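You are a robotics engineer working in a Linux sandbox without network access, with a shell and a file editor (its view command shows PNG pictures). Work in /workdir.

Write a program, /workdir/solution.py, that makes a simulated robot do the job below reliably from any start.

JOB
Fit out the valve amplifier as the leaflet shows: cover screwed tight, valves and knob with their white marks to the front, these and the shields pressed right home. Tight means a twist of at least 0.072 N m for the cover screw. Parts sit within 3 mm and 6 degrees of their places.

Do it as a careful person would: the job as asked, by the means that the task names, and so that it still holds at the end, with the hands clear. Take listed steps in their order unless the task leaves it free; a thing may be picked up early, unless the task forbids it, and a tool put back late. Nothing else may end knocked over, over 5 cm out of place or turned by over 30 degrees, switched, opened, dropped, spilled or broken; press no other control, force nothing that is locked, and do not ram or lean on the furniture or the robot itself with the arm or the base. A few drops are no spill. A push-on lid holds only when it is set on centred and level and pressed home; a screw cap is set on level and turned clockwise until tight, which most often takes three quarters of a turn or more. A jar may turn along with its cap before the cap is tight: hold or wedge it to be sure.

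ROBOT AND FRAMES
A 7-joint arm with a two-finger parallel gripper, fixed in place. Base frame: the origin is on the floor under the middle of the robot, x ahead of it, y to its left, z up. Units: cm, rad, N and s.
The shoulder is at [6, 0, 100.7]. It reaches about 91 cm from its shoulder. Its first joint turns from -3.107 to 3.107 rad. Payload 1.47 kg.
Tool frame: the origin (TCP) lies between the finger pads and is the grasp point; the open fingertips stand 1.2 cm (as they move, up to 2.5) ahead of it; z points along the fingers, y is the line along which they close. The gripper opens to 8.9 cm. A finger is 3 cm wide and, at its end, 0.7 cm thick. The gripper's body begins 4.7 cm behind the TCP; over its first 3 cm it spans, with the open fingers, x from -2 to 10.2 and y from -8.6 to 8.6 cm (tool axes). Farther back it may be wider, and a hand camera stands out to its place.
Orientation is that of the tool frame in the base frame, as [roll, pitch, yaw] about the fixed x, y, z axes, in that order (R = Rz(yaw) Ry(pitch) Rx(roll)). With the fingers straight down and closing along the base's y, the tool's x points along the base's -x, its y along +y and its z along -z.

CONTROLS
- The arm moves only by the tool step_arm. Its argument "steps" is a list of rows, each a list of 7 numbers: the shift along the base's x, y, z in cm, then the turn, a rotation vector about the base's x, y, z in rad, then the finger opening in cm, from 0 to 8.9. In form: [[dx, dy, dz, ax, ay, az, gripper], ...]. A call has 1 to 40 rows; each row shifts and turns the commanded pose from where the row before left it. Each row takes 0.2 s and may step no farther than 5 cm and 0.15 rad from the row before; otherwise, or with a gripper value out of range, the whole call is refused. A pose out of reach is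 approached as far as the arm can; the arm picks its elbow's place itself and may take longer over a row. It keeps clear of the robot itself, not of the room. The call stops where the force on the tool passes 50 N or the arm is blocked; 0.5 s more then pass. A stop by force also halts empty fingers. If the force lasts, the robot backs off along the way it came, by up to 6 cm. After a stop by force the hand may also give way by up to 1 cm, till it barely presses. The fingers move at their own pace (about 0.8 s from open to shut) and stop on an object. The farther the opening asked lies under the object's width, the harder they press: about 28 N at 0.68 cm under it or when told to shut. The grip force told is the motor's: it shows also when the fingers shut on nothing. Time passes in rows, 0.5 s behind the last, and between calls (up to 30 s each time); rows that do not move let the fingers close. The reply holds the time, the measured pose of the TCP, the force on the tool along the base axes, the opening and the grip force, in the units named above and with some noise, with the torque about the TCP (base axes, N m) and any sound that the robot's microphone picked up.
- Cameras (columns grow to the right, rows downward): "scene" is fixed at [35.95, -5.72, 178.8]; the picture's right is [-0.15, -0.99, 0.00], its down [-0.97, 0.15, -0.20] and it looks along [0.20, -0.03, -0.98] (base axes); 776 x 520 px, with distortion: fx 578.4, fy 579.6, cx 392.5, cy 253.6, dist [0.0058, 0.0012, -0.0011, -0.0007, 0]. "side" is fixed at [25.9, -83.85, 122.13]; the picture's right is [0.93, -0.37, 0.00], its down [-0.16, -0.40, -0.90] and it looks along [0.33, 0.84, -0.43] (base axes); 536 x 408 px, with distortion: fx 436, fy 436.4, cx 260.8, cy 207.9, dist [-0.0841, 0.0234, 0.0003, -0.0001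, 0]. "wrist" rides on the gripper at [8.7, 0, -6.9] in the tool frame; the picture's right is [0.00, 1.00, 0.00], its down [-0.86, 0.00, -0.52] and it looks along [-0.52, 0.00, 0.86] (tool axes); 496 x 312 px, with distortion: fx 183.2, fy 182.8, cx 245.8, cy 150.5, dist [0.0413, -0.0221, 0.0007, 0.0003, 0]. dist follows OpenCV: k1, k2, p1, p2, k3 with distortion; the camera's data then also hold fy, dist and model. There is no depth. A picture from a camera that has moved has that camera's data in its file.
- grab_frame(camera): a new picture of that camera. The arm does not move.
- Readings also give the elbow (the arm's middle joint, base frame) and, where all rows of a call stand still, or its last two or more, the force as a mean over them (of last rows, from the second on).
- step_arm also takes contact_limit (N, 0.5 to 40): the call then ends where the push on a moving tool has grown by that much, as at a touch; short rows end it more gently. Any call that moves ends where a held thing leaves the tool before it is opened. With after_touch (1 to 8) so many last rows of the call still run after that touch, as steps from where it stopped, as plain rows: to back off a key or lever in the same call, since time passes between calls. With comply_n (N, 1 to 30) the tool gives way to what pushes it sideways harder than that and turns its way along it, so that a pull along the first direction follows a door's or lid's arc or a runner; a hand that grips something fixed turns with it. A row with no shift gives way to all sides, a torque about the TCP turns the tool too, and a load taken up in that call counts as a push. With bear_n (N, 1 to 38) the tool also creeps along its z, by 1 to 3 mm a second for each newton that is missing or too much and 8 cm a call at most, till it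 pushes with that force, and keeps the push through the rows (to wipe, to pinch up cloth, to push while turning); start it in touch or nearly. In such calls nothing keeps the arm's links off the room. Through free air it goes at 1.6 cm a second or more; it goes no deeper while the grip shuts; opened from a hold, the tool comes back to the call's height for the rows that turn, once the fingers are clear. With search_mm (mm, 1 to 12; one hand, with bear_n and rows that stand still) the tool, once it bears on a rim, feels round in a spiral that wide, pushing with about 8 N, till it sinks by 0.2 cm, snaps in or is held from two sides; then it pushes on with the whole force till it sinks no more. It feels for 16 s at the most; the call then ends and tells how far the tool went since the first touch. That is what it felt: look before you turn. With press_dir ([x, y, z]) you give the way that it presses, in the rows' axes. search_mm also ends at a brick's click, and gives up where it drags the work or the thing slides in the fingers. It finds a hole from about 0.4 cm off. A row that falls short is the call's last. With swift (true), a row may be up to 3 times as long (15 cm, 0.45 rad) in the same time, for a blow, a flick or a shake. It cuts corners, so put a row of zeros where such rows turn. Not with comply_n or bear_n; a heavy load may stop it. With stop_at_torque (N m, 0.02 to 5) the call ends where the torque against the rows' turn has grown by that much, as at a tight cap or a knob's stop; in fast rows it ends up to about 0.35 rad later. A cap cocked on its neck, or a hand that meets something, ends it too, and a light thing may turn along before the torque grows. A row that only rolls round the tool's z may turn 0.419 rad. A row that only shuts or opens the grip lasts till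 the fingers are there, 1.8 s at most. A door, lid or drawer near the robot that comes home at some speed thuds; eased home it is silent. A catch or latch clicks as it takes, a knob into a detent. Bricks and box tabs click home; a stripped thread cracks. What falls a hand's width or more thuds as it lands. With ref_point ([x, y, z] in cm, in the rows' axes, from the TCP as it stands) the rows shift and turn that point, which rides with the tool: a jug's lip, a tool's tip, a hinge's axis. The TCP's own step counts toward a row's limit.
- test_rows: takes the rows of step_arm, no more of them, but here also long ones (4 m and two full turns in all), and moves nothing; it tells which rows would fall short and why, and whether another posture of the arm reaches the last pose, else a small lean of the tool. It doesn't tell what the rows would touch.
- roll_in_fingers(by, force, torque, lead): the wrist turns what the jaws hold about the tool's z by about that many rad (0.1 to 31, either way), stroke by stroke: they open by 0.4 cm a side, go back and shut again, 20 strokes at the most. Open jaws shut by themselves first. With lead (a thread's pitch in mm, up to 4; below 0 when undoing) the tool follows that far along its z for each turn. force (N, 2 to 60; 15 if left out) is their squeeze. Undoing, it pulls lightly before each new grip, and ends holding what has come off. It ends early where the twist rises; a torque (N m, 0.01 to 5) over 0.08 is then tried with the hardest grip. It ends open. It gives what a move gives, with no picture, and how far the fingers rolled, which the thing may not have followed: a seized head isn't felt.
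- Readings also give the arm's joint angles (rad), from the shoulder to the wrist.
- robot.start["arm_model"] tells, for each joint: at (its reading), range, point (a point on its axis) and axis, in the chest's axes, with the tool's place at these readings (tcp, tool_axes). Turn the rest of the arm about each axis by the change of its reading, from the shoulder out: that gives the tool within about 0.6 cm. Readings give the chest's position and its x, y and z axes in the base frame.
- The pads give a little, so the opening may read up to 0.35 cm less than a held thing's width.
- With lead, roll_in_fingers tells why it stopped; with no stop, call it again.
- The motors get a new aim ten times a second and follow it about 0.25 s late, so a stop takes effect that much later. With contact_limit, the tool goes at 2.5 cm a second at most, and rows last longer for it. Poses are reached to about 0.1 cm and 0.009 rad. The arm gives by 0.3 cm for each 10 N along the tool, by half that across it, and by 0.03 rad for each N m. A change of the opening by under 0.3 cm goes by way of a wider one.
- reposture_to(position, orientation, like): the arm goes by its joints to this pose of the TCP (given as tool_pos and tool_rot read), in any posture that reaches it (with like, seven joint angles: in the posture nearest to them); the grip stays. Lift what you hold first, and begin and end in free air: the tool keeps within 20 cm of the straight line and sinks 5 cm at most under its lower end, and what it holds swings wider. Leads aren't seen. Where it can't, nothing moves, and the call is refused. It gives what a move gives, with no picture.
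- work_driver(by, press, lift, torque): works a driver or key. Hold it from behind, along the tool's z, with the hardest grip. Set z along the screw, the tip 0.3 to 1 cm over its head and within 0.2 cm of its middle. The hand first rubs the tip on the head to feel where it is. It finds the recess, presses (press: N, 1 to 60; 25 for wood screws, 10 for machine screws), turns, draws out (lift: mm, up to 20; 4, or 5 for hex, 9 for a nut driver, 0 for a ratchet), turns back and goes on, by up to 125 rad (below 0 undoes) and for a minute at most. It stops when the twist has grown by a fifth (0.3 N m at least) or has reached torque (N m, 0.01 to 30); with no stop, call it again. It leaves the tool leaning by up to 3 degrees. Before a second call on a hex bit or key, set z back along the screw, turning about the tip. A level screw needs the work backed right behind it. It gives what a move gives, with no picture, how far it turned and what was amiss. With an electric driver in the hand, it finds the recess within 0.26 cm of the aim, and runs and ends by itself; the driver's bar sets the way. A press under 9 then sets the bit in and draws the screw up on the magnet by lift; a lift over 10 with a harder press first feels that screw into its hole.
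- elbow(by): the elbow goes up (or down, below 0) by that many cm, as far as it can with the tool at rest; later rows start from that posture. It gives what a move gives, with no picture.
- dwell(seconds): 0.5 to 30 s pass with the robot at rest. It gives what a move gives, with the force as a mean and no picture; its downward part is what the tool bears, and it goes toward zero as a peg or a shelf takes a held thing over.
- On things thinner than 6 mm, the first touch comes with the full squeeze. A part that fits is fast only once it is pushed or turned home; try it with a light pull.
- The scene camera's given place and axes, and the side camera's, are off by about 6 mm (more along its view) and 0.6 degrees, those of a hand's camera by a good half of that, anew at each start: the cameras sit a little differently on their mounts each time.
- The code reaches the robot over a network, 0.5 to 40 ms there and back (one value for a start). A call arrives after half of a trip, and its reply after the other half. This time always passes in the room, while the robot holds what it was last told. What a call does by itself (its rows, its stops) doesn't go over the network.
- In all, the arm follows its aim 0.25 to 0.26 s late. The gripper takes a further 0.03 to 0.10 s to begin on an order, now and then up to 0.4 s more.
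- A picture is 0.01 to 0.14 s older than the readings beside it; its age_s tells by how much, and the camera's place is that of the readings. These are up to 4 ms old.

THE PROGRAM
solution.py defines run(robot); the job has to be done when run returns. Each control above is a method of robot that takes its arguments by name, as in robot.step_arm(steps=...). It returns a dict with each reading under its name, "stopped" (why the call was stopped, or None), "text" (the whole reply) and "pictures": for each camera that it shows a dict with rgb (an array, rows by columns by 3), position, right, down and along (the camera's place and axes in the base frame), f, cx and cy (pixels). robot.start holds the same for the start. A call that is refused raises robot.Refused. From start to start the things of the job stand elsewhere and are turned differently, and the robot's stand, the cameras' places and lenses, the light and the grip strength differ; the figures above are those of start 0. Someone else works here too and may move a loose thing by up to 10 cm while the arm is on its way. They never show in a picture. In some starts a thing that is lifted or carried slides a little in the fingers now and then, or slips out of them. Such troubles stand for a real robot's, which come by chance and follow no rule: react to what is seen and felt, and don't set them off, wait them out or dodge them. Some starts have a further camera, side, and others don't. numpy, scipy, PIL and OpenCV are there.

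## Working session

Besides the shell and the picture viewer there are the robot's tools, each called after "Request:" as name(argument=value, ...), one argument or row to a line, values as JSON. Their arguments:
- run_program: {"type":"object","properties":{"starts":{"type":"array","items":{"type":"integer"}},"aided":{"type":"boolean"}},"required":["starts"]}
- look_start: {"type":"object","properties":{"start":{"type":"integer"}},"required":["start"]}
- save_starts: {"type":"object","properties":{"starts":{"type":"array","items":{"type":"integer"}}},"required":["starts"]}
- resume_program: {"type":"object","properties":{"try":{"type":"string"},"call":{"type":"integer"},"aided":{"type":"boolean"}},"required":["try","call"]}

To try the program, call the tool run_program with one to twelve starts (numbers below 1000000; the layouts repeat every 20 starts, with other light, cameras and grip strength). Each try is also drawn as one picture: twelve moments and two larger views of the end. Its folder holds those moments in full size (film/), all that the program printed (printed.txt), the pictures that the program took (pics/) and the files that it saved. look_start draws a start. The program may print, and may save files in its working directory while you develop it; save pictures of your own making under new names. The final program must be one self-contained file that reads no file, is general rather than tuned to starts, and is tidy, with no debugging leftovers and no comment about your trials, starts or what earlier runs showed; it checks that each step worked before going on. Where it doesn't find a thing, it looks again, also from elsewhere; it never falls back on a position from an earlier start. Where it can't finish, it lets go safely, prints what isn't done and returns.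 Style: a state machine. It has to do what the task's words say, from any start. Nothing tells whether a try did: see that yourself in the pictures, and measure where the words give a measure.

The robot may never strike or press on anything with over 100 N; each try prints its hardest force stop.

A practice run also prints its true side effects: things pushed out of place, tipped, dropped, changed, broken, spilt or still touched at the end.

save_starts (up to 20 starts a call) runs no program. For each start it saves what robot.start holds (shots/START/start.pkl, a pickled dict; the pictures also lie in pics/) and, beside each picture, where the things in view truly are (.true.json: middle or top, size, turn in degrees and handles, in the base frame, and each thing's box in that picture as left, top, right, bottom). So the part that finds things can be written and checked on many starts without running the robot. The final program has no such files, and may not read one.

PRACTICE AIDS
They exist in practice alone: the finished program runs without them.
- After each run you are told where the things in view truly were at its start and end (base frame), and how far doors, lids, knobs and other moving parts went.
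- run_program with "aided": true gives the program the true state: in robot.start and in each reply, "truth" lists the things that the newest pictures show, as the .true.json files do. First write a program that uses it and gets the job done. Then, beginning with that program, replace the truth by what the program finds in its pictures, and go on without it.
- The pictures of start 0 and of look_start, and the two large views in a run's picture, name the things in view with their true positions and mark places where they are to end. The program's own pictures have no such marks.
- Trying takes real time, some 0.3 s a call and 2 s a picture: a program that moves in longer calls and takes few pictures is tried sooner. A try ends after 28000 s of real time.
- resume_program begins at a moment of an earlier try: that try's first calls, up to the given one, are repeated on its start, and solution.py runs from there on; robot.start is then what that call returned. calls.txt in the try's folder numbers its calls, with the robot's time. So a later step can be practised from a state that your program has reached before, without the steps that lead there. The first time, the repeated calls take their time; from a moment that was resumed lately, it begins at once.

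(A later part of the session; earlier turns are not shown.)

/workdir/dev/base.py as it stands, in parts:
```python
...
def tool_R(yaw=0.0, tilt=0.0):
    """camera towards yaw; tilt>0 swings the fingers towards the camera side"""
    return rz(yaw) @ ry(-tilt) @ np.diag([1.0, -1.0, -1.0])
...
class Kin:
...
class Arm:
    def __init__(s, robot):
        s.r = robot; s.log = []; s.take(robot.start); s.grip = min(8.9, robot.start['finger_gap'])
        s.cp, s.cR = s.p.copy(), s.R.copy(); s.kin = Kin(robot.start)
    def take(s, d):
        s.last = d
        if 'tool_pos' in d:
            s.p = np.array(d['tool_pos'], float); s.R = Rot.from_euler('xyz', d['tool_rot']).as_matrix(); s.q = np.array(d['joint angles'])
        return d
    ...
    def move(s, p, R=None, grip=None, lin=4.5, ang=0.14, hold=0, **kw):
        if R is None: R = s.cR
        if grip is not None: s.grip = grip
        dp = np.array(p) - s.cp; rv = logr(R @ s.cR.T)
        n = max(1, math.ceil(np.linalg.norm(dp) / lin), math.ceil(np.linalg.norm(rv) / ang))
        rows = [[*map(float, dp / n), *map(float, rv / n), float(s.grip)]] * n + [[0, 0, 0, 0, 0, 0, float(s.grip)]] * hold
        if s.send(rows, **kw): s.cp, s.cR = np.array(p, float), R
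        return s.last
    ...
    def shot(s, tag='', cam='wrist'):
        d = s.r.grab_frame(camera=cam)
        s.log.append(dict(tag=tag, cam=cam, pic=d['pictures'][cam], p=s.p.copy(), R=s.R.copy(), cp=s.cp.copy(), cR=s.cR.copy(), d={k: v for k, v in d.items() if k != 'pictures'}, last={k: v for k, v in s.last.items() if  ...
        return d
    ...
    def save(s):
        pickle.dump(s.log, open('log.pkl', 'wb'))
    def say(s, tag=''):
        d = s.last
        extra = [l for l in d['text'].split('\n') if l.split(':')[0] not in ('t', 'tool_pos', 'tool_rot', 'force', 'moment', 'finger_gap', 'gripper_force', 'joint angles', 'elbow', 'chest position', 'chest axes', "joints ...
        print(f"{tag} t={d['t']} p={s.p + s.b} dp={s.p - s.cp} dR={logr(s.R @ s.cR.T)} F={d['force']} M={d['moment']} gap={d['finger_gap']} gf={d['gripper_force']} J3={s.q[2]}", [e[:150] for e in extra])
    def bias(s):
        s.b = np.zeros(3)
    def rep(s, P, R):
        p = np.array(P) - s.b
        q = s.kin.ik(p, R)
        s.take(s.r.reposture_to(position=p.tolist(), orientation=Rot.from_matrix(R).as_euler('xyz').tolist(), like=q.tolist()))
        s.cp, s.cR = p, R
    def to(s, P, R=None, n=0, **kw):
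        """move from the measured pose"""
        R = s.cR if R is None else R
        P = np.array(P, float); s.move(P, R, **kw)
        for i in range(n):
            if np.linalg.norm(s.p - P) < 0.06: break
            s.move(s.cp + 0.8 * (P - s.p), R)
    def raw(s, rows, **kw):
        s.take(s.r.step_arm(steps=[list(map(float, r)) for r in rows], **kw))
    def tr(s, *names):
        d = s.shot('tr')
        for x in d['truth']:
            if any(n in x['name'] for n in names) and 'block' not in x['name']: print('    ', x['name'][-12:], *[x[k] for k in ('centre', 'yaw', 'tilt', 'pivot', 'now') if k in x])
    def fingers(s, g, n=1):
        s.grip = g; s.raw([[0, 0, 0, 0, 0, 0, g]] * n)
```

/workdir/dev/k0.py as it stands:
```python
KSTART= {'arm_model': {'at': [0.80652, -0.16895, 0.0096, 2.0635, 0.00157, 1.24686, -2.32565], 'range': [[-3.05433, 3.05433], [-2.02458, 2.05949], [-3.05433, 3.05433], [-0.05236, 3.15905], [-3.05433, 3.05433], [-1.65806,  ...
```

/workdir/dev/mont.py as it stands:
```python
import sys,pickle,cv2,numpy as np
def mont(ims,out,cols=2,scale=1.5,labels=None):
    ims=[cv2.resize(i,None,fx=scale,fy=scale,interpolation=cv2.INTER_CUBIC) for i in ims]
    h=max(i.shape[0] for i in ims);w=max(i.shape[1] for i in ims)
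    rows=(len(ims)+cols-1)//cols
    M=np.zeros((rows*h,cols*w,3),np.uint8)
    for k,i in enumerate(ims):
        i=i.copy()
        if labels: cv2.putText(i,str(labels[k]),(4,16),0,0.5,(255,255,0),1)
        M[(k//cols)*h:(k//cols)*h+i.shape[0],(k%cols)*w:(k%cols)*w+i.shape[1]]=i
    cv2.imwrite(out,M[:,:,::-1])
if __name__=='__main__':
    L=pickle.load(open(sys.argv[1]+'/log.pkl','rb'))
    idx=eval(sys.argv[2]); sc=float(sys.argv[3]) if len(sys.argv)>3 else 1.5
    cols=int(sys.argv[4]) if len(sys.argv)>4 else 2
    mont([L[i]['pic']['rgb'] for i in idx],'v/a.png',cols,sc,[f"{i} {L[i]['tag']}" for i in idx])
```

Request:
resume_program(
  try="006_start0",
  call=53,
  aided=true,
)

```text
start 0: the program ran to its end; ended at 130 s after 6 calls; force stops 0; side effects: triode screw block tipped; triode tool power is still touched; picture: runs/008_start0/film.png
truly, at the start (base frame, cm): amplifier chassis middle [53.8, -8.0, 78.5], turned -90.0 degrees; transformer cover middle [52.6, -36.4, 75.6], turned -88.0 degrees; cover screw middle [62.6, -36.9, 75.6], turned 164.0 degrees; cover screw middle [61.6, -40.3, 75.6], turned 164.0 degrees; volume knob middle [52.9, -27.6, 73.9], turned -50.0 degrees; rectifier valve middle [65.8, 16.9, 79.5], turned -141.0 degrees; driver valve middle [53.3, 23.3, 78.6], turned 159.0 degrees; driver valve middle [57.8, 16.3, 78.6], turned -126.0 degrees; power valve middle [61.3, 23.8, 80.4], turned 144.0 degrees; power valve middle [69.3, 24.3, 80.4], turned -161.0 degrees; valve shield middle [44.2, -31.2, 77.1], turned 180.0 degrees; valve shield middle [45.7, -41.5, 77.1], turned 179.0 degrees; cross screwdriver middle [45.0, 36.0, 74.5], turned -90.0 degrees; electric cross screwdriver middle [62.7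, 38.5, 88.9], turned -90.0 degrees; woofer screw middle [52.3, 33.1, 75.6], turned 180.0 degrees; woofer screw middle [52.3, 36.7, 75.6], turned 180.0 degrees
truly, at the end (base frame, cm): amplifier chassis middle [53.8, -8.0, 78.5], turned -90.0 degrees; transformer cover middle [60.4, -7.9, 81.4], turned -90.0 degrees; cover screw middle [64.5, -36.6, 74.0], turned 28.0 degrees; cover screw middle [63.3, -40.3, 74.7], turned -76.0 degrees; volume knob middle [52.9, -27.6, 73.9], turned -50.0 degrees; rectifier valve middle [65.8, 16.9, 79.5], turned -141.0 degrees; driver valve middle [53.3, 23.3, 78.6], turned 159.0 degrees; driver valve middle [57.8, 16.3, 78.6], turned -126.0 degrees; power valve middle [61.3, 23.8, 80.4], turned 144.0 degrees; power valve middle [69.3, 24.3, 80.4], turned -161.0 degrees; valve shield middle [44.2, -31.2, 77.1], turned 180.0 degrees; valve shield middle [45.7, -41.5, 77.1], turned 179.0 degrees; electric cross screwdriver middle [60.3, -37.1, 93.2], turned -88.0 degrees; way bar (green end pushed in: it drives in; red: o middle [60.8, -37.7, 88.2], slid to 0.5 (shut -0.5, open 0.5); electric cross screwdriver shaft middle [62.2, -38.3, 83.0], turned to -20.3 degrees (shut 0.0, open 360.0); cover screw block middle [62.1, -38.2, 74.8], turned -99.0 degrees
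truly, parts that move: way bar (green end pushed in: it drives in; red: o slides from -5 (shut) to 5 (open) mm: 5 at the start, 5 to 5 on the way, 5 at the end; electric cross screwdriver shaft turns from 0 (shut) to 360 (open) degrees: 0 at the start, -20.3 to 0 on the way, -20.3 at the end
near t=58.2 p=[ 62.55 -36.87  95.19] dp=[ 0.08  0.04 -0.29] dR=[ 0.002 -0.     0.001] F=[-0.7, -0.2, -3.6] M=[0.02, -0.03, -0.01] gap=4.2 gf=28.1 J3=0.061 []
  tip [ 62.654 -36.929  76.801]
     cover screw [62.6, -36.9, 75.6] 164.0 0
     cover screw [61.6, -40.3, 75.6] 164.0 0
     driver shaft [62.6, -36.9, 81.7] [62.7, -36.9, 76.8] 0.0
work t=127.5 p=[ 60.   -36.72  95.18] dp=[-2.47  0.19 -0.3 ] dR=[-0.128 -0.152  0.224] F=[0.2, 0.3, -2.1] M=[0.01, 0.0, -0.02] gap=4.2 gf=28.3 J3=0.246 ['mean force: [0.17, -0.01, -3.27]', 'turned: 0.0', 'stopped: nothing hangs on the bit']
  tip [ 63.122 -38.803  77.177]
     cover screw [64.5, -36.6, 74.0] 28.0 129
     cover screw [63.3, -40.3, 74.7] -76.0 98
     driver shaft [62.3, -38.2, 82.0] [63.2, -38.8, 77.2] -20.3
['turned: 0.0', 'stopped: nothing hangs on the bit']
lift t=130.0 p=[ 59.88 -36.75  96.26] dp=[-2.59  0.16  0.78] dR=[-0.128 -0.152  0.224] F=[-0.3, 0.1, -3.5] M=[-0.01, 0.0, 0.01] gap=4.2 gf=27.6 J3=0.236 []
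  tip [ 63.002 -38.833  78.257]
     cover screw [64.5, -36.6, 74.0] 28.0 129
     cover screw [63.3, -40.3, 74.7] -76.0 98
     driver shaft [62.2, -38.3, 83.0] [63.1, -38.8, 78.2] -20.3
```

```bash
cd /workdir; cat >> dev/base.py <<'E'
    def get(s, name, cam='wrist', near=None):
        T = [x for x in s.shot('get', cam)['truth'] if x['name'] == name]
        if near is not None: T.sort(key=lambda x: np.hypot(*(np.array(x['centre'][:2]) - near[:2])))
        return T[0]
    def tipto(s, X, R, tip, n=4, tol=0.05):
        s.to(X - R @ tip, R)
        for i in range(n):
            e = X - (s.p + s.R @ tip)
            if np.linalg.norm(e) < tol: break
            s.move(s.cp + 0.8 * e, R)
E
cat > dev/e7.py <<'E'
def run(robot):
    a = Arm(robot); a.bias()
    T = robot.start['truth']
    cov = [x for x in T if x['name'] == 'transformer cover'][0]
    scr = [np.array(x['centre']) for x in T if x['name'] == 'cover screw']
    C = np.array([48.8, 2.0, 0])
    R = tool_R(math.radians(cov['yaw']), 0); P = np.array(cov['centre']); P[2] = 77.2
    a.rep(P + [0, 0, 18], R); a.fingers(7.2)
    a.to(P + [0, 0, 3], R, n=2); a.to(P, R, n=2); a.fingers(0); off = a.R.T @ (np.array([*cov['centre'][:2], 73]) - a.p)
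    a.to(P + [0, 0, 16]); R = tool_R(-math.pi / 2)
    a.tipto(C + [6.6, 0, 86], R, off, 0); a.tipto(C + [6.6, 0, 79.3], R, off); a.raw([[0, 0, -0.1, 0, 0, 0, 0]] * 10, contact_limit=3)
    a.cp = a.p.copy(); a.fingers(7.2); a.to(a.p + [0, 0, 18]); a.tr('transformer')
    a.fingers(8.9); a.rep([66, -21.8, 102], tool_R(-2.5, 0))
    d = a.get('electric cross screwdriver'); print(d)
    R = tool_R(math.radians(d['yaw']) , 0); P = np.array([*d['centre'][:2], 92.0])
    a.rep(P + [0, 0, 8], R); a.to(P, R, n=2); a.fingers(0); a.say('grip')
    sh = a.get('electric cross screwdriver shaft'); print(sh)
    tip = a.R.T @ (np.array(sh['pivot']) - a.p); print(tip)
    def st(t): a.say(t); print('  tip', a.p + a.R @ tip); a.tr('shaft', 'cover screw')
    a.to(P + [0, 0, 8], lin=2)
    a.tipto(scr[0] + [0, 0, 6], R, tip, 0); a.tipto(scr[0] + [0, 0, 1.5], R, tip); st('above')
    a.take(robot.work_driver(by=1.0, press=5, lift=15, torque=0.05)); st('work')
    a.raw([[0, 0, 0.3, 0, 0, 0, 0]] * 10); st('lift')
    a.save()
E
cat dev/base.py dev/e7.py > solution.py
```

```text
(no output)
```

Request:
run_program(
  starts=[19],
  aided=true,
)

```text
start 19: the program ran to its end; ended at 131 s after 37 calls; force stops 0; side effects: triode tool power is still touched; picture: runs/009_start19/film.png
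truly, at the start (base frame, cm): amplifier chassis middle [48.8, 2.0, 78.5], turned -90.0 degrees; transformer cover middle [50.3, -21.5, 75.6], turned -99.0 degrees; cover screw middle [57.7, -27.5, 75.6], turned -180.0 degrees; cover screw middle [57.7, -31.1, 75.6], turned -180.0 degrees; volume knob middle [57.6, -19.9, 73.9], turned -49.0 degrees; rectifier valve middle [55.1, 23.9, 79.5], turned -142.0 degrees; driver valve middle [42.8, 30.5, 78.6], turned 158.0 degrees; driver valve middle [47.2, 23.5, 78.6], turned -127.0 degrees; power valve middle [50.8, 30.9, 80.4], turned 143.0 degrees; power valve middle [58.8, 31.2, 80.4], turned -162.0 degrees; valve shield middle [40.9, -20.1, 77.1], turned 160.0 degrees; valve shield middle [42.7, -31.2, 77.1], turned 63.0 degrees; valve rack middle [51.0, 27.3, 74.3], turned -87.0 degrees; woofer screw middle [47.3, 43.1, 75.6], turned 180.0 degrees; electric cross screwdriver middle [57.7, 48.5, 88.9], turned -90.0 degrees
truly, at the end (base frame, cm): amplifier chassis middle [48.8, 2.0, 78.5], turned -90.0 degrees; transformer cover middle [55.5, 2.0, 81.4], turned -90.0 degrees; cover screw middle [57.6, -31.0, 75.6], turned -179.0 degrees; volume knob middle [57.6, -19.9, 73.9], turned -49.0 degrees; rectifier valve middle [55.1, 23.9, 79.5], turned -142.0 degrees; driver valve middle [42.8, 30.5, 78.6], turned 158.0 degrees; driver valve middle [47.2, 23.5, 78.6], turned -127.0 degrees; power valve middle [50.8, 30.9, 80.4], turned 143.0 degrees; power valve middle [58.8, 31.2, 80.4], turned -162.0 degrees; valve shield middle [40.9, -20.1, 77.1], turned 160.0 degrees; valve shield middle [42.7, -31.2, 77.1], turned 63.0 degrees; electric cross screwdriver middle [57.7, -27.3, 98.1], turned -119.0 degrees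; way bar (green end pushed in: it drives in; red: o middle [57.2, -27.1, 93.0], slid to 0.5 (shut -0.5, open 0.5); electric cross screwdriver shaft middle [57.6, -27.5, 87.7], turned to -501.8 degrees (shut 0.0, open 360.0); cover screw block middle [57.6, -29.2, 74.2], turned -89.0 degrees; blue screwdriver block middle [68.7, -21.4, 76.5], turned -53.0 degrees
truly, parts that move: way bar (green end pushed in: it drives in; red: o slides from -5 (shut) to 5 (open) mm: 5 at the start, 5 to 5 on the way, 5 at the end; electric cross screwdriver shaft turns from 0 (shut) to 360 (open) degrees: -0 at the start, -501.8 to -0 on the way, -501.8 at the end
     former cover [55.5, 2.0, 81.4] -90.0 0
{'name': 'electric cross screwdriver', 'centre': [68.6, -21.5, 88.9], 'size': [4.2, 4.2, 13.4], 'yaw': -53.0, 'tilt': 0, 'foot_top_z': [82.2, 95.6]}
grip t=31.1 p=[ 68.66 -21.55  92.03] dp=[ 0.06 -0.05  0.03] dR=[-0.003  0.     0.   ] F=[-0.7, -0.3, 0.6] M=[0.02, -0.02, -0.01] gap=4.2 gf=27.9 J3=-0.014 ['mean force: [-0.03, -0.06, 0.01]']
{'name': 'electric cross screwdriver shaft', 'centre': [68.6, -21.5, 78.5], 'moves': 'turns', 'axis': [-0.01, 0.0, 1.0], 'pivot': [68.7, -21.5, 73.6], 'now': 0.0, 'shut_open': [0.0, 360.0]}
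[-0.053 -0.091 18.43 ]
above t=37.6 p=[ 57.63 -27.59  95.49] dp=[-0.039  0.066  0.089] dR=[-0.003  0.     0.   ] F=[-0.4, -1.0, -3.5] M=[-0.02, 0.0, 0.04] gap=4.2 gf=28.1 J3=-0.063 []
  tip [ 57.67 -27.54  77.06]
     cover screw [57.7, -27.5, 75.6] -180.0 0
     cover screw [57.7, -31.1, 75.6] -180.0 0
     driver shaft [57.6, -27.5, 82.0] [57.6, -27.5, 77.0] 0.0
work t=128.8 p=[ 57.72 -27.37  98.2 ] dp=[0.051 0.286 2.799] dR=[-0.023  0.004 -1.149] F=[0.4, -0.6, -2.9] M=[0.02, -0.01, 0.01] gap=4.2 gf=27.4 J3=-0.255 ['mean force: [-0.31, 0.07, -3.25]', 'turned: 0.0', 'stopped: nothing hangs on the bit']
  tip [ 57.549 -27.657  79.773]
     cover screw [57.6, -27.4, 75.6] 11.0 0
     cover screw [57.6, -31.0, 75.6] -179.0 0
     driver shaft [57.6, -27.5, 84.7] [57.6, -27.6, 79.8] -501.8
lift t=131.4 p=[ 57.73 -27.35 101.17] dp=[0.061 0.306 5.769] dR=[-0.023  0.004 -1.149] F=[-0.1, 0.5, -2.9] M=[0.01, -0.01, -0.01] gap=4.2 gf=27.9 J3=-0.258 []
  tip [ 57.559 -27.637  82.743]
     cover screw [57.6, -27.4, 75.6] 11.0 0
     cover screw [57.6, -31.0, 75.6] -179.0 0
     driver shaft [57.6, -27.5, 87.7] [57.6, -27.5, 82.8] -501.8
```

```bash
cd /workdir; d=$(ls -d runs/* | tail -1); cat $d/printed.txt | head -12
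```

```text
     former cover [55.5, 2.0, 81.4] -90.0 0
{'name': 'electric cross screwdriver', 'centre': [68.6, -21.5, 88.9], 'size': [4.2, 4.2, 13.4], 'yaw': -53.0, 'tilt': 0, 'foot_top_z': [82.2, 95.6]}
grip t=31.1 p=[ 68.66 -21.55  92.03] dp=[ 0.06 -0.05  0.03] dR=[-0.003  0.     0.   ] F=[-0.7, -0.3, 0.6] M=[0.02, -0.02, -0.01] gap=4.2 gf=27.9 J3=-0.014 ['mean force: [-0.03, -0.06, 0.01]']
{'name': 'electric cross screwdriver shaft', 'centre': [68.6, -21.5, 78.5], 'moves': 'turns', 'axis': [-0.01, 0.0, 1.0], 'pivot': [68.7, -21.5, 73.6], 'now': 0.0, 'shut_open': [0.0, 360.0]}
[-0.053 -0.091 18.43 ]
above t=37.6 p=[ 57.63 -27.59  95.49] dp=[-0.039  0.066  0.089] dR=[-0.003  0.     0.   ] F=[-0.4, -1.0, -3.5] M=[-0.02, 0.0, 0.04] gap=4.2 gf=28.1 J3=-0.063 []
  tip [ 57.67 -27.54  77.06]
     cover screw [57.7, -27.5, 75.6] -180.0 0
     cover screw [57.7, -31.1, 75.6] -180.0 0
     driver shaft [57.6, -27.5, 82.0] [57.6, -27.5, 77.0] 0.0
work t=128.8 p=[ 57.72 -27.37  98.2 ] dp=[0.051 0.286 2.799] dR=[-0.023  0.004 -1.149] F=[0.4, -0.6, -2.9] M=[0.02, -0.01, 0.01] gap=4.2 gf=27.4 J3=-0.255 ['mean force: [-0.31, 0.07, -3.25]', 'turned: 0.0', 'stopped: nothing hangs on the bit']
  tip [ 57.549 -27.657  79.773]
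```

```bash
cd /workdir; cat > dev/e8.py <<'E'
def run(robot):
    a = Arm(robot); a.bias()
    L = a.get('amplifier leaflet', 'side') if any(x['name'] == 'amplifier leaflet' for x in robot.start['truth']) else None
    print(L)
    for k, (x, y, z, yw, ti) in enumerate([(62, 2, 103, 2.9, -0.5), (67, -2, 104, 2.85, -0.5), (72, -4, 106, 2.85, -0.5), (72, 6, 106, 2.85, -0.5)]):
        a.rep([x, y, z], tool_R(yw, ti)); a.say('v'); a.tr('leaflet')
    a.save()
E
cat dev/base.py dev/e8.py > solution.py
```

```text
(no output)
```

Request:
run_program(
  starts=[19],
  aided=true,
)

```text
start 19: the program ran to its end; ended at 5 s after 8 calls; force stops 0; side effects: none; picture: runs/010_start19/film.png
truly, at the start (base frame, cm): amplifier chassis middle [48.8, 2.0, 78.5], turned -90.0 degrees; transformer cover middle [50.3, -21.5, 75.6], turned -99.0 degrees; cover screw middle [57.7, -27.5, 75.6], turned -180.0 degrees; cover screw middle [57.7, -31.1, 75.6], turned -180.0 degrees; volume knob middle [57.6, -19.9, 73.9], turned -49.0 degrees; rectifier valve middle [55.1, 23.9, 79.5], turned -142.0 degrees; driver valve middle [42.8, 30.5, 78.6], turned 158.0 degrees; driver valve middle [47.2, 23.5, 78.6], turned -127.0 degrees; power valve middle [50.8, 30.9, 80.4], turned 143.0 degrees; power valve middle [58.8, 31.2, 80.4], turned -162.0 degrees; valve shield middle [40.9, -20.1, 77.1], turned 160.0 degrees; valve shield middle [42.7, -31.2, 77.1], turned 63.0 degrees; valve rack middle [51.0, 27.3, 74.3], turned -87.0 degrees; woofer screw middle [47.3, 43.1, 75.6], turned 180.0 degrees; electric cross screwdriver middle [57.7, 48.5, 88.9], turned -90.0 degrees
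truly, at the end (base frame, cm): amplifier chassis middle [48.8, 2.0, 78.5], turned -90.0 degrees; transformer cover middle [50.3, -21.5, 75.6], turned -99.0 degrees; cover screw middle [57.7, -27.5, 75.6], turned -180.0 degrees; cover screw middle [57.7, -31.1, 75.6], turned -180.0 degrees; volume knob middle [57.6, -19.9, 73.9], turned -49.0 degrees; rectifier valve middle [55.1, 23.9, 79.5], turned -142.0 degrees; driver valve middle [42.8, 30.5, 78.6], turned 158.0 degrees; driver valve middle [47.2, 23.5, 78.6], turned -127.0 degrees; power valve middle [50.8, 30.9, 80.4], turned 143.0 degrees; power valve middle [58.8, 31.2, 80.4], turned -162.0 degrees; valve shield middle [40.9, -20.1, 77.1], turned 160.0 degrees; valve shield middle [42.7, -31.2, 77.1], turned 63.0 degrees; amplifier leaflet middle [86.6, 7.3, 86.3], turned -92.0 degrees; cross screwdriver middle [68.6, 1.2, 74.5], turned -103.0 degrees; electric cross screwdriver middle [68.6, -21.5, 88.9], turned -53.0 degrees; way bar (green end pushed in: it drives in; red: o middle [68.2, -21.8, 83.8], slid to 0.5 (shut -0.5, open 0.5)
truly, parts that move: way bar (green end pushed in: it drives in; red: o slides from -5 (shut) to 5 (open) mm: 5 at the start, 5 to 5 on the way, 5 at the end
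None
v t=2.0 p=[ 62.02   1.96 102.96] dp=[ 0.02 -0.04 -0.04] dR=[-0.001  0.003  0.   ] F=[-0.8, -0.1, 0.5] M=[0.0, 0.0, 0.01] gap=8.91 gf=0.0 J3=-0.042 []
     fier leaflet [86.6, 7.3, 86.3] -92.0 0
v t=3.0 p=[ 66.98  -2.   103.93] dp=[-0.02  0.   -0.07] dR=[-0.001  0.001  0.001] F=[0.0, -0.1, -0.1] M=[-0.01, -0.03, -0.02] gap=8.91 gf=0.0 J3=-0.075 []
     fier leaflet [86.6, 7.3, 86.3] -92.0 0
v t=4.1 p=[ 71.98  -4.02 106.02] dp=[-0.02 -0.02  0.02] dR=[-0.001  0.001  0.001] F=[0.4, 0.0, 0.5] M=[-0.05, -0.01, -0.05] gap=8.91 gf=0.1 J3=0.016 []
     fier leaflet [86.6, 7.3, 86.3] -92.0 0
v t=5.1 p=[ 72.01   5.96 106.02] dp=[ 0.01 -0.04  0.02] dR=[-0.003 -0.    -0.002] F=[0.4, -0.6, -0.3] M=[-0.01, 0.01, 0.02] gap=8.91 gf=0.0 J3=0.049 []
     fier leaflet [86.6, 7.3, 86.3] -92.0 0
```

```bash
cd /workdir; d=$(ls -d runs/* | tail -1); python3 -c "
import sys; sys.path.insert(0,'dev')
from mont import *
L=pickle.load(open('$d/log.pkl','rb'))
mont([np.clip(L[i]['pic']['rgb'][::-1,::-1]*1.2,0,255).astype('u1') for i in (-3,-2)],'v/a.png',1,2.4)
"
```

```text
(no output)
```

View /workdir/v/a.png

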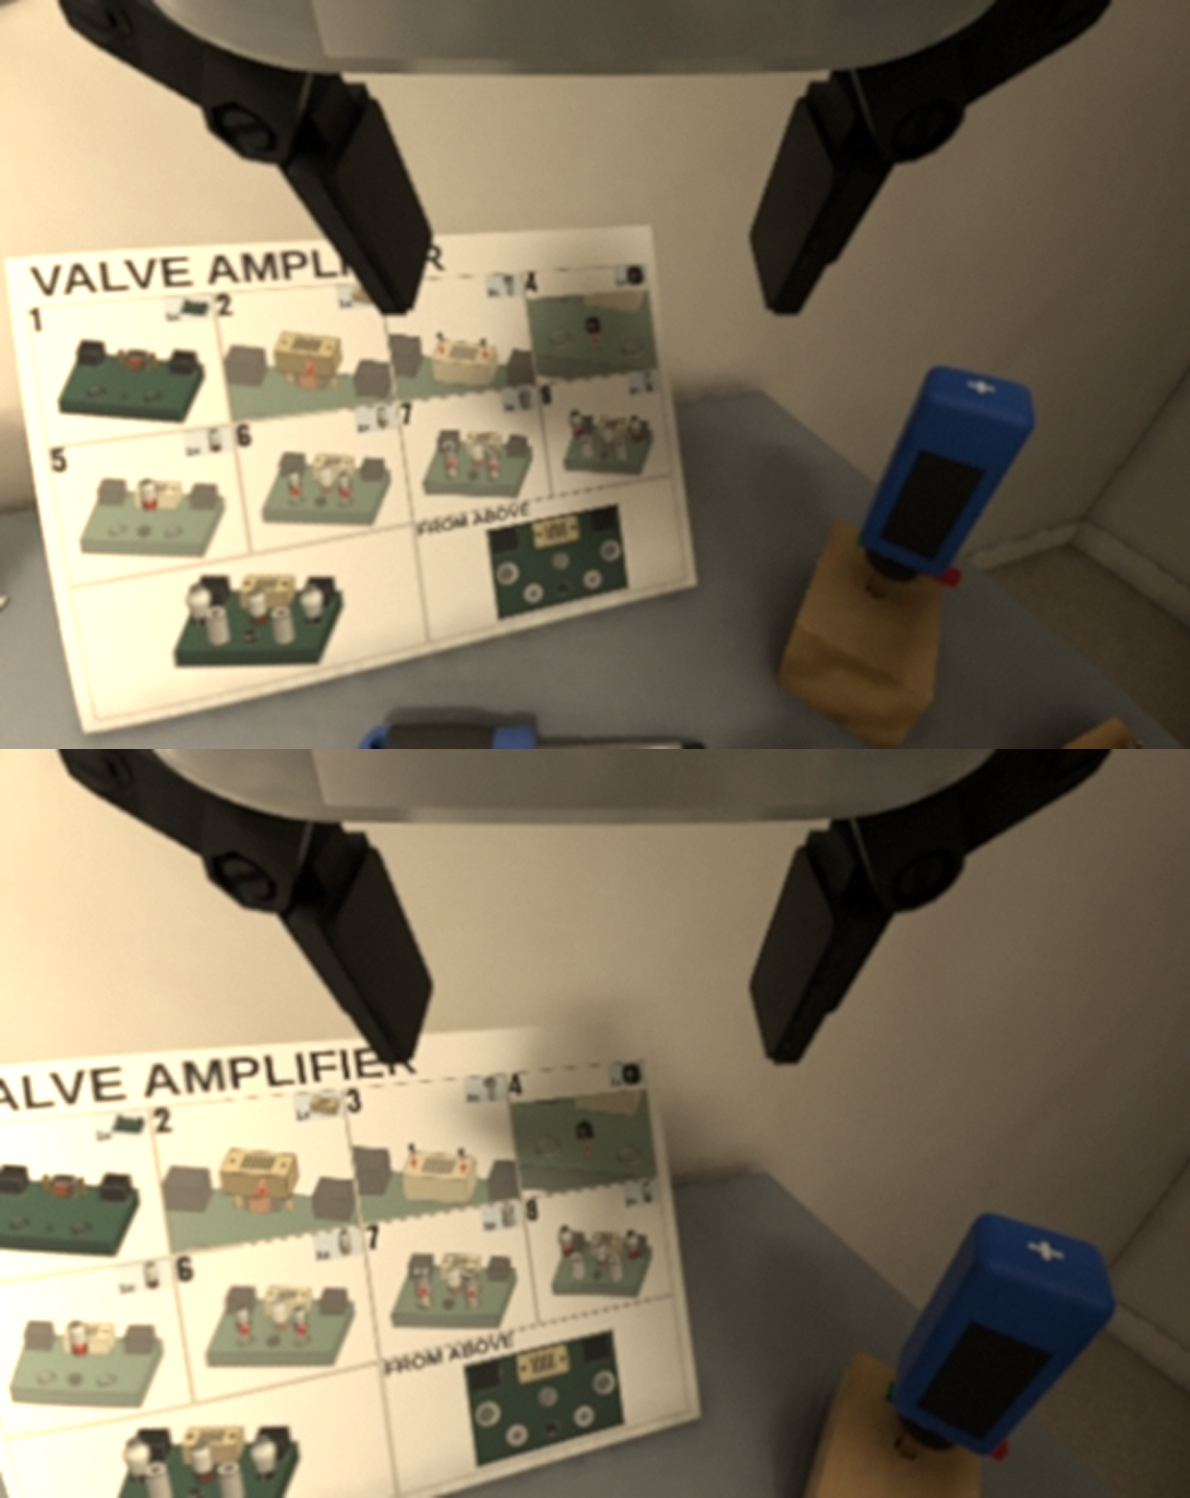

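```bash
cd /workdir; cat > dev/e9.py <<'E'
def run(robot):
    a = Arm(robot); a.bias(); a.kin = Kin(KSTART)
    R = tool_R(0, 0)
    a.rep([53, -36.4, 93], R)
    for g in (0.0, 0.9, 2.8, 4.2, 5.6, 8.8):
        a.fingers(g); a.to([53, -36.4, 76.2], R)
        a.raw([[0, 0, -0.2, 0, 0, 0, g]] * 15, contact_limit=3); z = a.p[2]
        a.raw([[0, 0, 0, 0, 0, 0, g]] * 6, bear_n=2); print(g, a.last['finger_gap'], z - 73, a.p[2] - 73, a.last.get('mean force'))
        a.cp = a.p.copy(); a.to([53, -36.4, 77], R)
    a.to([53, -36.4, 85], R); a.fingers(2.2)
    R = tool_R(math.radians(-106), 0)
    S = np.array([62.6, -36.9, 76.6])
    a.rep(S + [0, 0, 10], R); a.to(S + [0, 0, 3.5], R, n=3); a.shot('above')
    a.to(S + [0, 0, 2.0], R, n=3); a.say('at'); a.fingers(0); a.say('grip'); a.tr('cover screw')
    off = a.R.T @ (np.array([62.6, -36.9, 74.6]) - a.p); print(off)
    a.to(a.cp + [0, 0, 2], lin=0.5); a.tr('cover screw'); a.to(a.cp + [0, 0, 12]); a.say('up')
    R = tool_R(math.radians(-90), 0)
    a.tipto(np.array([60.4, -11.85, 87]), R, off, 0)
    a.tipto(np.array([60.4, -11.85, 84.3]), R, off); a.say('over'); a.tr('cover screw', 'transformer')
    a.raw([[0, 0, -0.1, 0, 0, 0, 0]] * 20, contact_limit=2); a.say('down'); print(a.p + a.R @ off); a.tr('cover screw', 'transformer')
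    a.save()
E
cat dev/base.py dev/k0.py dev/e9.py > solution.py
```

```text
(no output)
```

Request:
resume_program(
  try="004_start0",
  call=37,
  aided=true,
)

```text
start 0: the program ran to its end; ended at 103 s after 54 calls; force stops 0; side effects: triode screw is still touched; picture: runs/011_start0/film.png
truly, at the start (base frame, cm): amplifier chassis middle [53.8, -8.0, 78.5], turned -90.0 degrees; transformer cover middle [52.6, -36.4, 75.6], turned -88.0 degrees; cover screw middle [62.6, -36.9, 75.6], turned 164.0 degrees; cover screw middle [61.6, -40.3, 75.6], turned 164.0 degrees; volume knob middle [52.9, -27.6, 73.9], turned -50.0 degrees; rectifier valve middle [65.8, 16.9, 79.5], turned -141.0 degrees; driver valve middle [53.3, 23.3, 78.6], turned 159.0 degrees; driver valve middle [57.8, 16.3, 78.6], turned -126.0 degrees; power valve middle [61.3, 23.8, 80.4], turned 144.0 degrees; power valve middle [69.3, 24.3, 80.4], turned -161.0 degrees; valve shield middle [44.2, -31.2, 77.1], turned 180.0 degrees; valve shield middle [45.7, -41.5, 77.1], turned 179.0 degrees; cross screwdriver middle [45.0, 36.0, 74.5], turned -90.0 degrees; electric cross screwdriver middle [62.7, 38.5, 88.9], turned -90.0 degrees; woofer screw middle [52.3, 33.1, 75.6], turned 180.0 degrees; woofer screw middle [52.3, 36.7, 75.6], turned 180.0 degrees
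truly, at the end (base frame, cm): amplifier chassis middle [53.8, -8.0, 78.5], turned -90.0 degrees; transformer cover middle [60.4, -7.9, 81.4], turned -90.0 degrees; cover screw middle [60.6, -11.9, 85.0], turned -180.0 degrees; cover screw middle [61.6, -40.3, 75.6], turned 165.0 degrees; volume knob middle [52.9, -27.6, 73.9], turned -50.0 degrees; rectifier valve middle [65.8, 16.9, 79.5], turned -141.0 degrees; driver valve middle [53.3, 23.3, 78.6], turned 159.0 degrees; driver valve middle [57.8, 16.3, 78.6], turned -126.0 degrees; power valve middle [61.3, 23.8, 80.4], turned 144.0 degrees; power valve middle [69.3, 24.3, 80.4], turned -161.0 degrees; valve shield middle [44.2, -31.2, 77.1], turned 180.0 degrees; valve shield middle [45.7, -41.5, 77.1], turned 179.0 degrees; cross screwdriver middle [74.1, -4.0, 74.5], turned -79.0 degrees; way bar (green end pushed in: it drives in; red: o middle [71.9, -36.1, 83.8], slid to 0.5 (shut -0.5, open 0.5); electric cross screwdriver middle [72.3, -36.3, 88.9], turned -113.0 degrees; electric cross screwdriver shaft middle [72.4, -36.3, 78.5], turned to -0.0 degrees (shut 0.0, open 360.0)
truly, parts that move: way bar (green end pushed in: it drives in; red: o slides from -5 (shut) to 5 (open) mm: 5 at the start, 5 to 5 on the way, 5 at the end; electric cross screwdriver shaft turns from 0 (shut) to 360 (open) degrees: -0 at the start, -0 to -0 on the way, -0 at the end
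0.0 0.01 2.4399999999999977 2.430000000000007 [-0.84, 0.5, 2.38]
0.9 0.8 2.510000000000005 2.510000000000005 [-0.73, 0.59, 2.47]
2.8 2.8 2.489999999999995 2.489999999999995 [-0.24, 0.07, 2.0]
4.2 4.15 2.4099999999999966 2.3799999999999955 [-0.83, 0.04, 2.29]
5.6 5.58 2.1899999999999977 2.1899999999999977 [-0.45, -0.27, 2.13]
8.8 8.79 1.25 1.269999999999996 [-0.15, 0.13, 2.06]
at t=90.2 p=[ 62.61 -36.88  78.61] dp=[0.01 0.02 0.01] dR=[-0.003  0.    -0.002] F=[-0.4, -1.1, -0.1] M=[-0.03, 0.03, -0.02] gap=2.2 gf=0.0 J3=-0.037 []
grip t=91.3 p=[ 62.61 -36.88  78.59] dp=[ 0.01  0.02 -0.01] dR=[-0.003  0.    -0.002] F=[0.2, -0.6, 0.5] M=[0.01, 0.03, 0.0] gap=0.86 gf=28.1 J3=-0.037 ['mean force: [-0.02, 0.06, 0.06]']
     cover screw [62.6, -36.9, 75.6] 164.0 1
     cover screw [61.6, -40.3, 75.6] 164.0 0
[0.01  0.006 3.99 ]
     cover screw [62.6, -36.8, 77.6] 164.0 1
     cover screw [61.6, -40.3, 75.6] 165.0 0
up t=94.6 p=[ 62.55 -37.22  92.56] dp=[-0.05 -0.32 -0.04] dR=[-0.    -0.    -0.002] F=[0.1, 0.2, 0.2] M=[0.01, 0.0, 0.03] gap=0.86 gf=27.7 J3=-0.052 []
over t=101.7 p=[ 60.45 -11.92  88.32] dp=[-0.125  0.059  0.006] dR=[ 0.004 -0.002 -0.   ] F=[-0.3, 0.3, -0.2] M=[0.02, 0.03, 0.02] gap=0.86 gf=28.4 J3=0.08 []
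     former cover [60.4, -7.9, 81.4] -90.0 0
     cover screw [60.5, -11.9, 85.3] -180.0 1
     cover screw [61.6, -40.3, 75.6] 165.0 0
down t=103.3 p=[ 60.54 -11.96  87.98] dp=[-0.035  0.019 -0.334] dR=[ 0.004 -0.    -0.   ] F=[-0.2, 1.0, 0.1] M=[0.0, 0.03, 0.02] gap=0.86 gf=27.6 J3=0.079 ["stopped in row 6: the force on the tool changed by as much as was asked; the commanded pose now lies on the row's line, as far along as the tool got"]
[ 60.536 -11.954  83.99 ]
     former cover [60.4, -7.9, 81.4] -90.0 0
     cover screw [60.6, -11.9, 85.0] -180.0 1
     cover screw [61.6, -40.3, 75.6] 165.0 0
```

```bash
cd /workdir; d=$(ls -d runs/* | tail -1); cat $d/printed.txt | head -12; tail -2 $d/calls.txt; python3 -c "
import sys; sys.path.insert(0,'dev')
from mont import *
L=pickle.load(open('$d/log.pkl','rb'))
mont([np.clip(L[i]['pic']['rgb'][130:260,170:320]*1.4,0,255).astype('u1') for i in range(5)],'v/a.png',3,3.4)
"
```

```text
0.0 0.01 2.4399999999999977 2.430000000000007 [-0.84, 0.5, 2.38]
0.9 0.8 2.510000000000005 2.510000000000005 [-0.73, 0.59, 2.47]
2.8 2.8 2.489999999999995 2.489999999999995 [-0.24, 0.07, 2.0]
4.2 4.15 2.4099999999999966 2.3799999999999955 [-0.83, 0.04, 2.29]
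5.6 5.58 2.1899999999999977 2.1899999999999977 [-0.45, -0.27, 2.13]
8.8 8.79 1.25 1.269999999999996 [-0.15, 0.13, 2.06]
at t=90.2 p=[ 62.61 -36.88  78.61] dp=[0.01 0.02 0.01] dR=[-0.003  0.    -0.002] F=[-0.4, -1.1, -0.1] M=[-0.03, 0.03, -0.02] gap=2.2 gf=0.0 J3=-0.037 []
grip t=91.3 p=[ 62.61 -36.88  78.59] dp=[ 0.01  0.02 -0.01] dR=[-0.003  0.    -0.002] F=[0.2, -0.6, 0.5] M=[0.01, 0.03, 0.0] gap=0.86 gf=28.1 J3=-0.037 ['mean force: [-0.02, 0.06, 0.06]']
     cover screw [62.6, -36.9, 75.6] 164.0 1
     cover screw [61.6, -40.3, 75.6] 164.0 0
[0.01  0.006 3.99 ]
     cover screw [62.6, -36.8, 77.6] 164.0 1
90 103.3 s step_arm
91 103.3 s grab_frame
```

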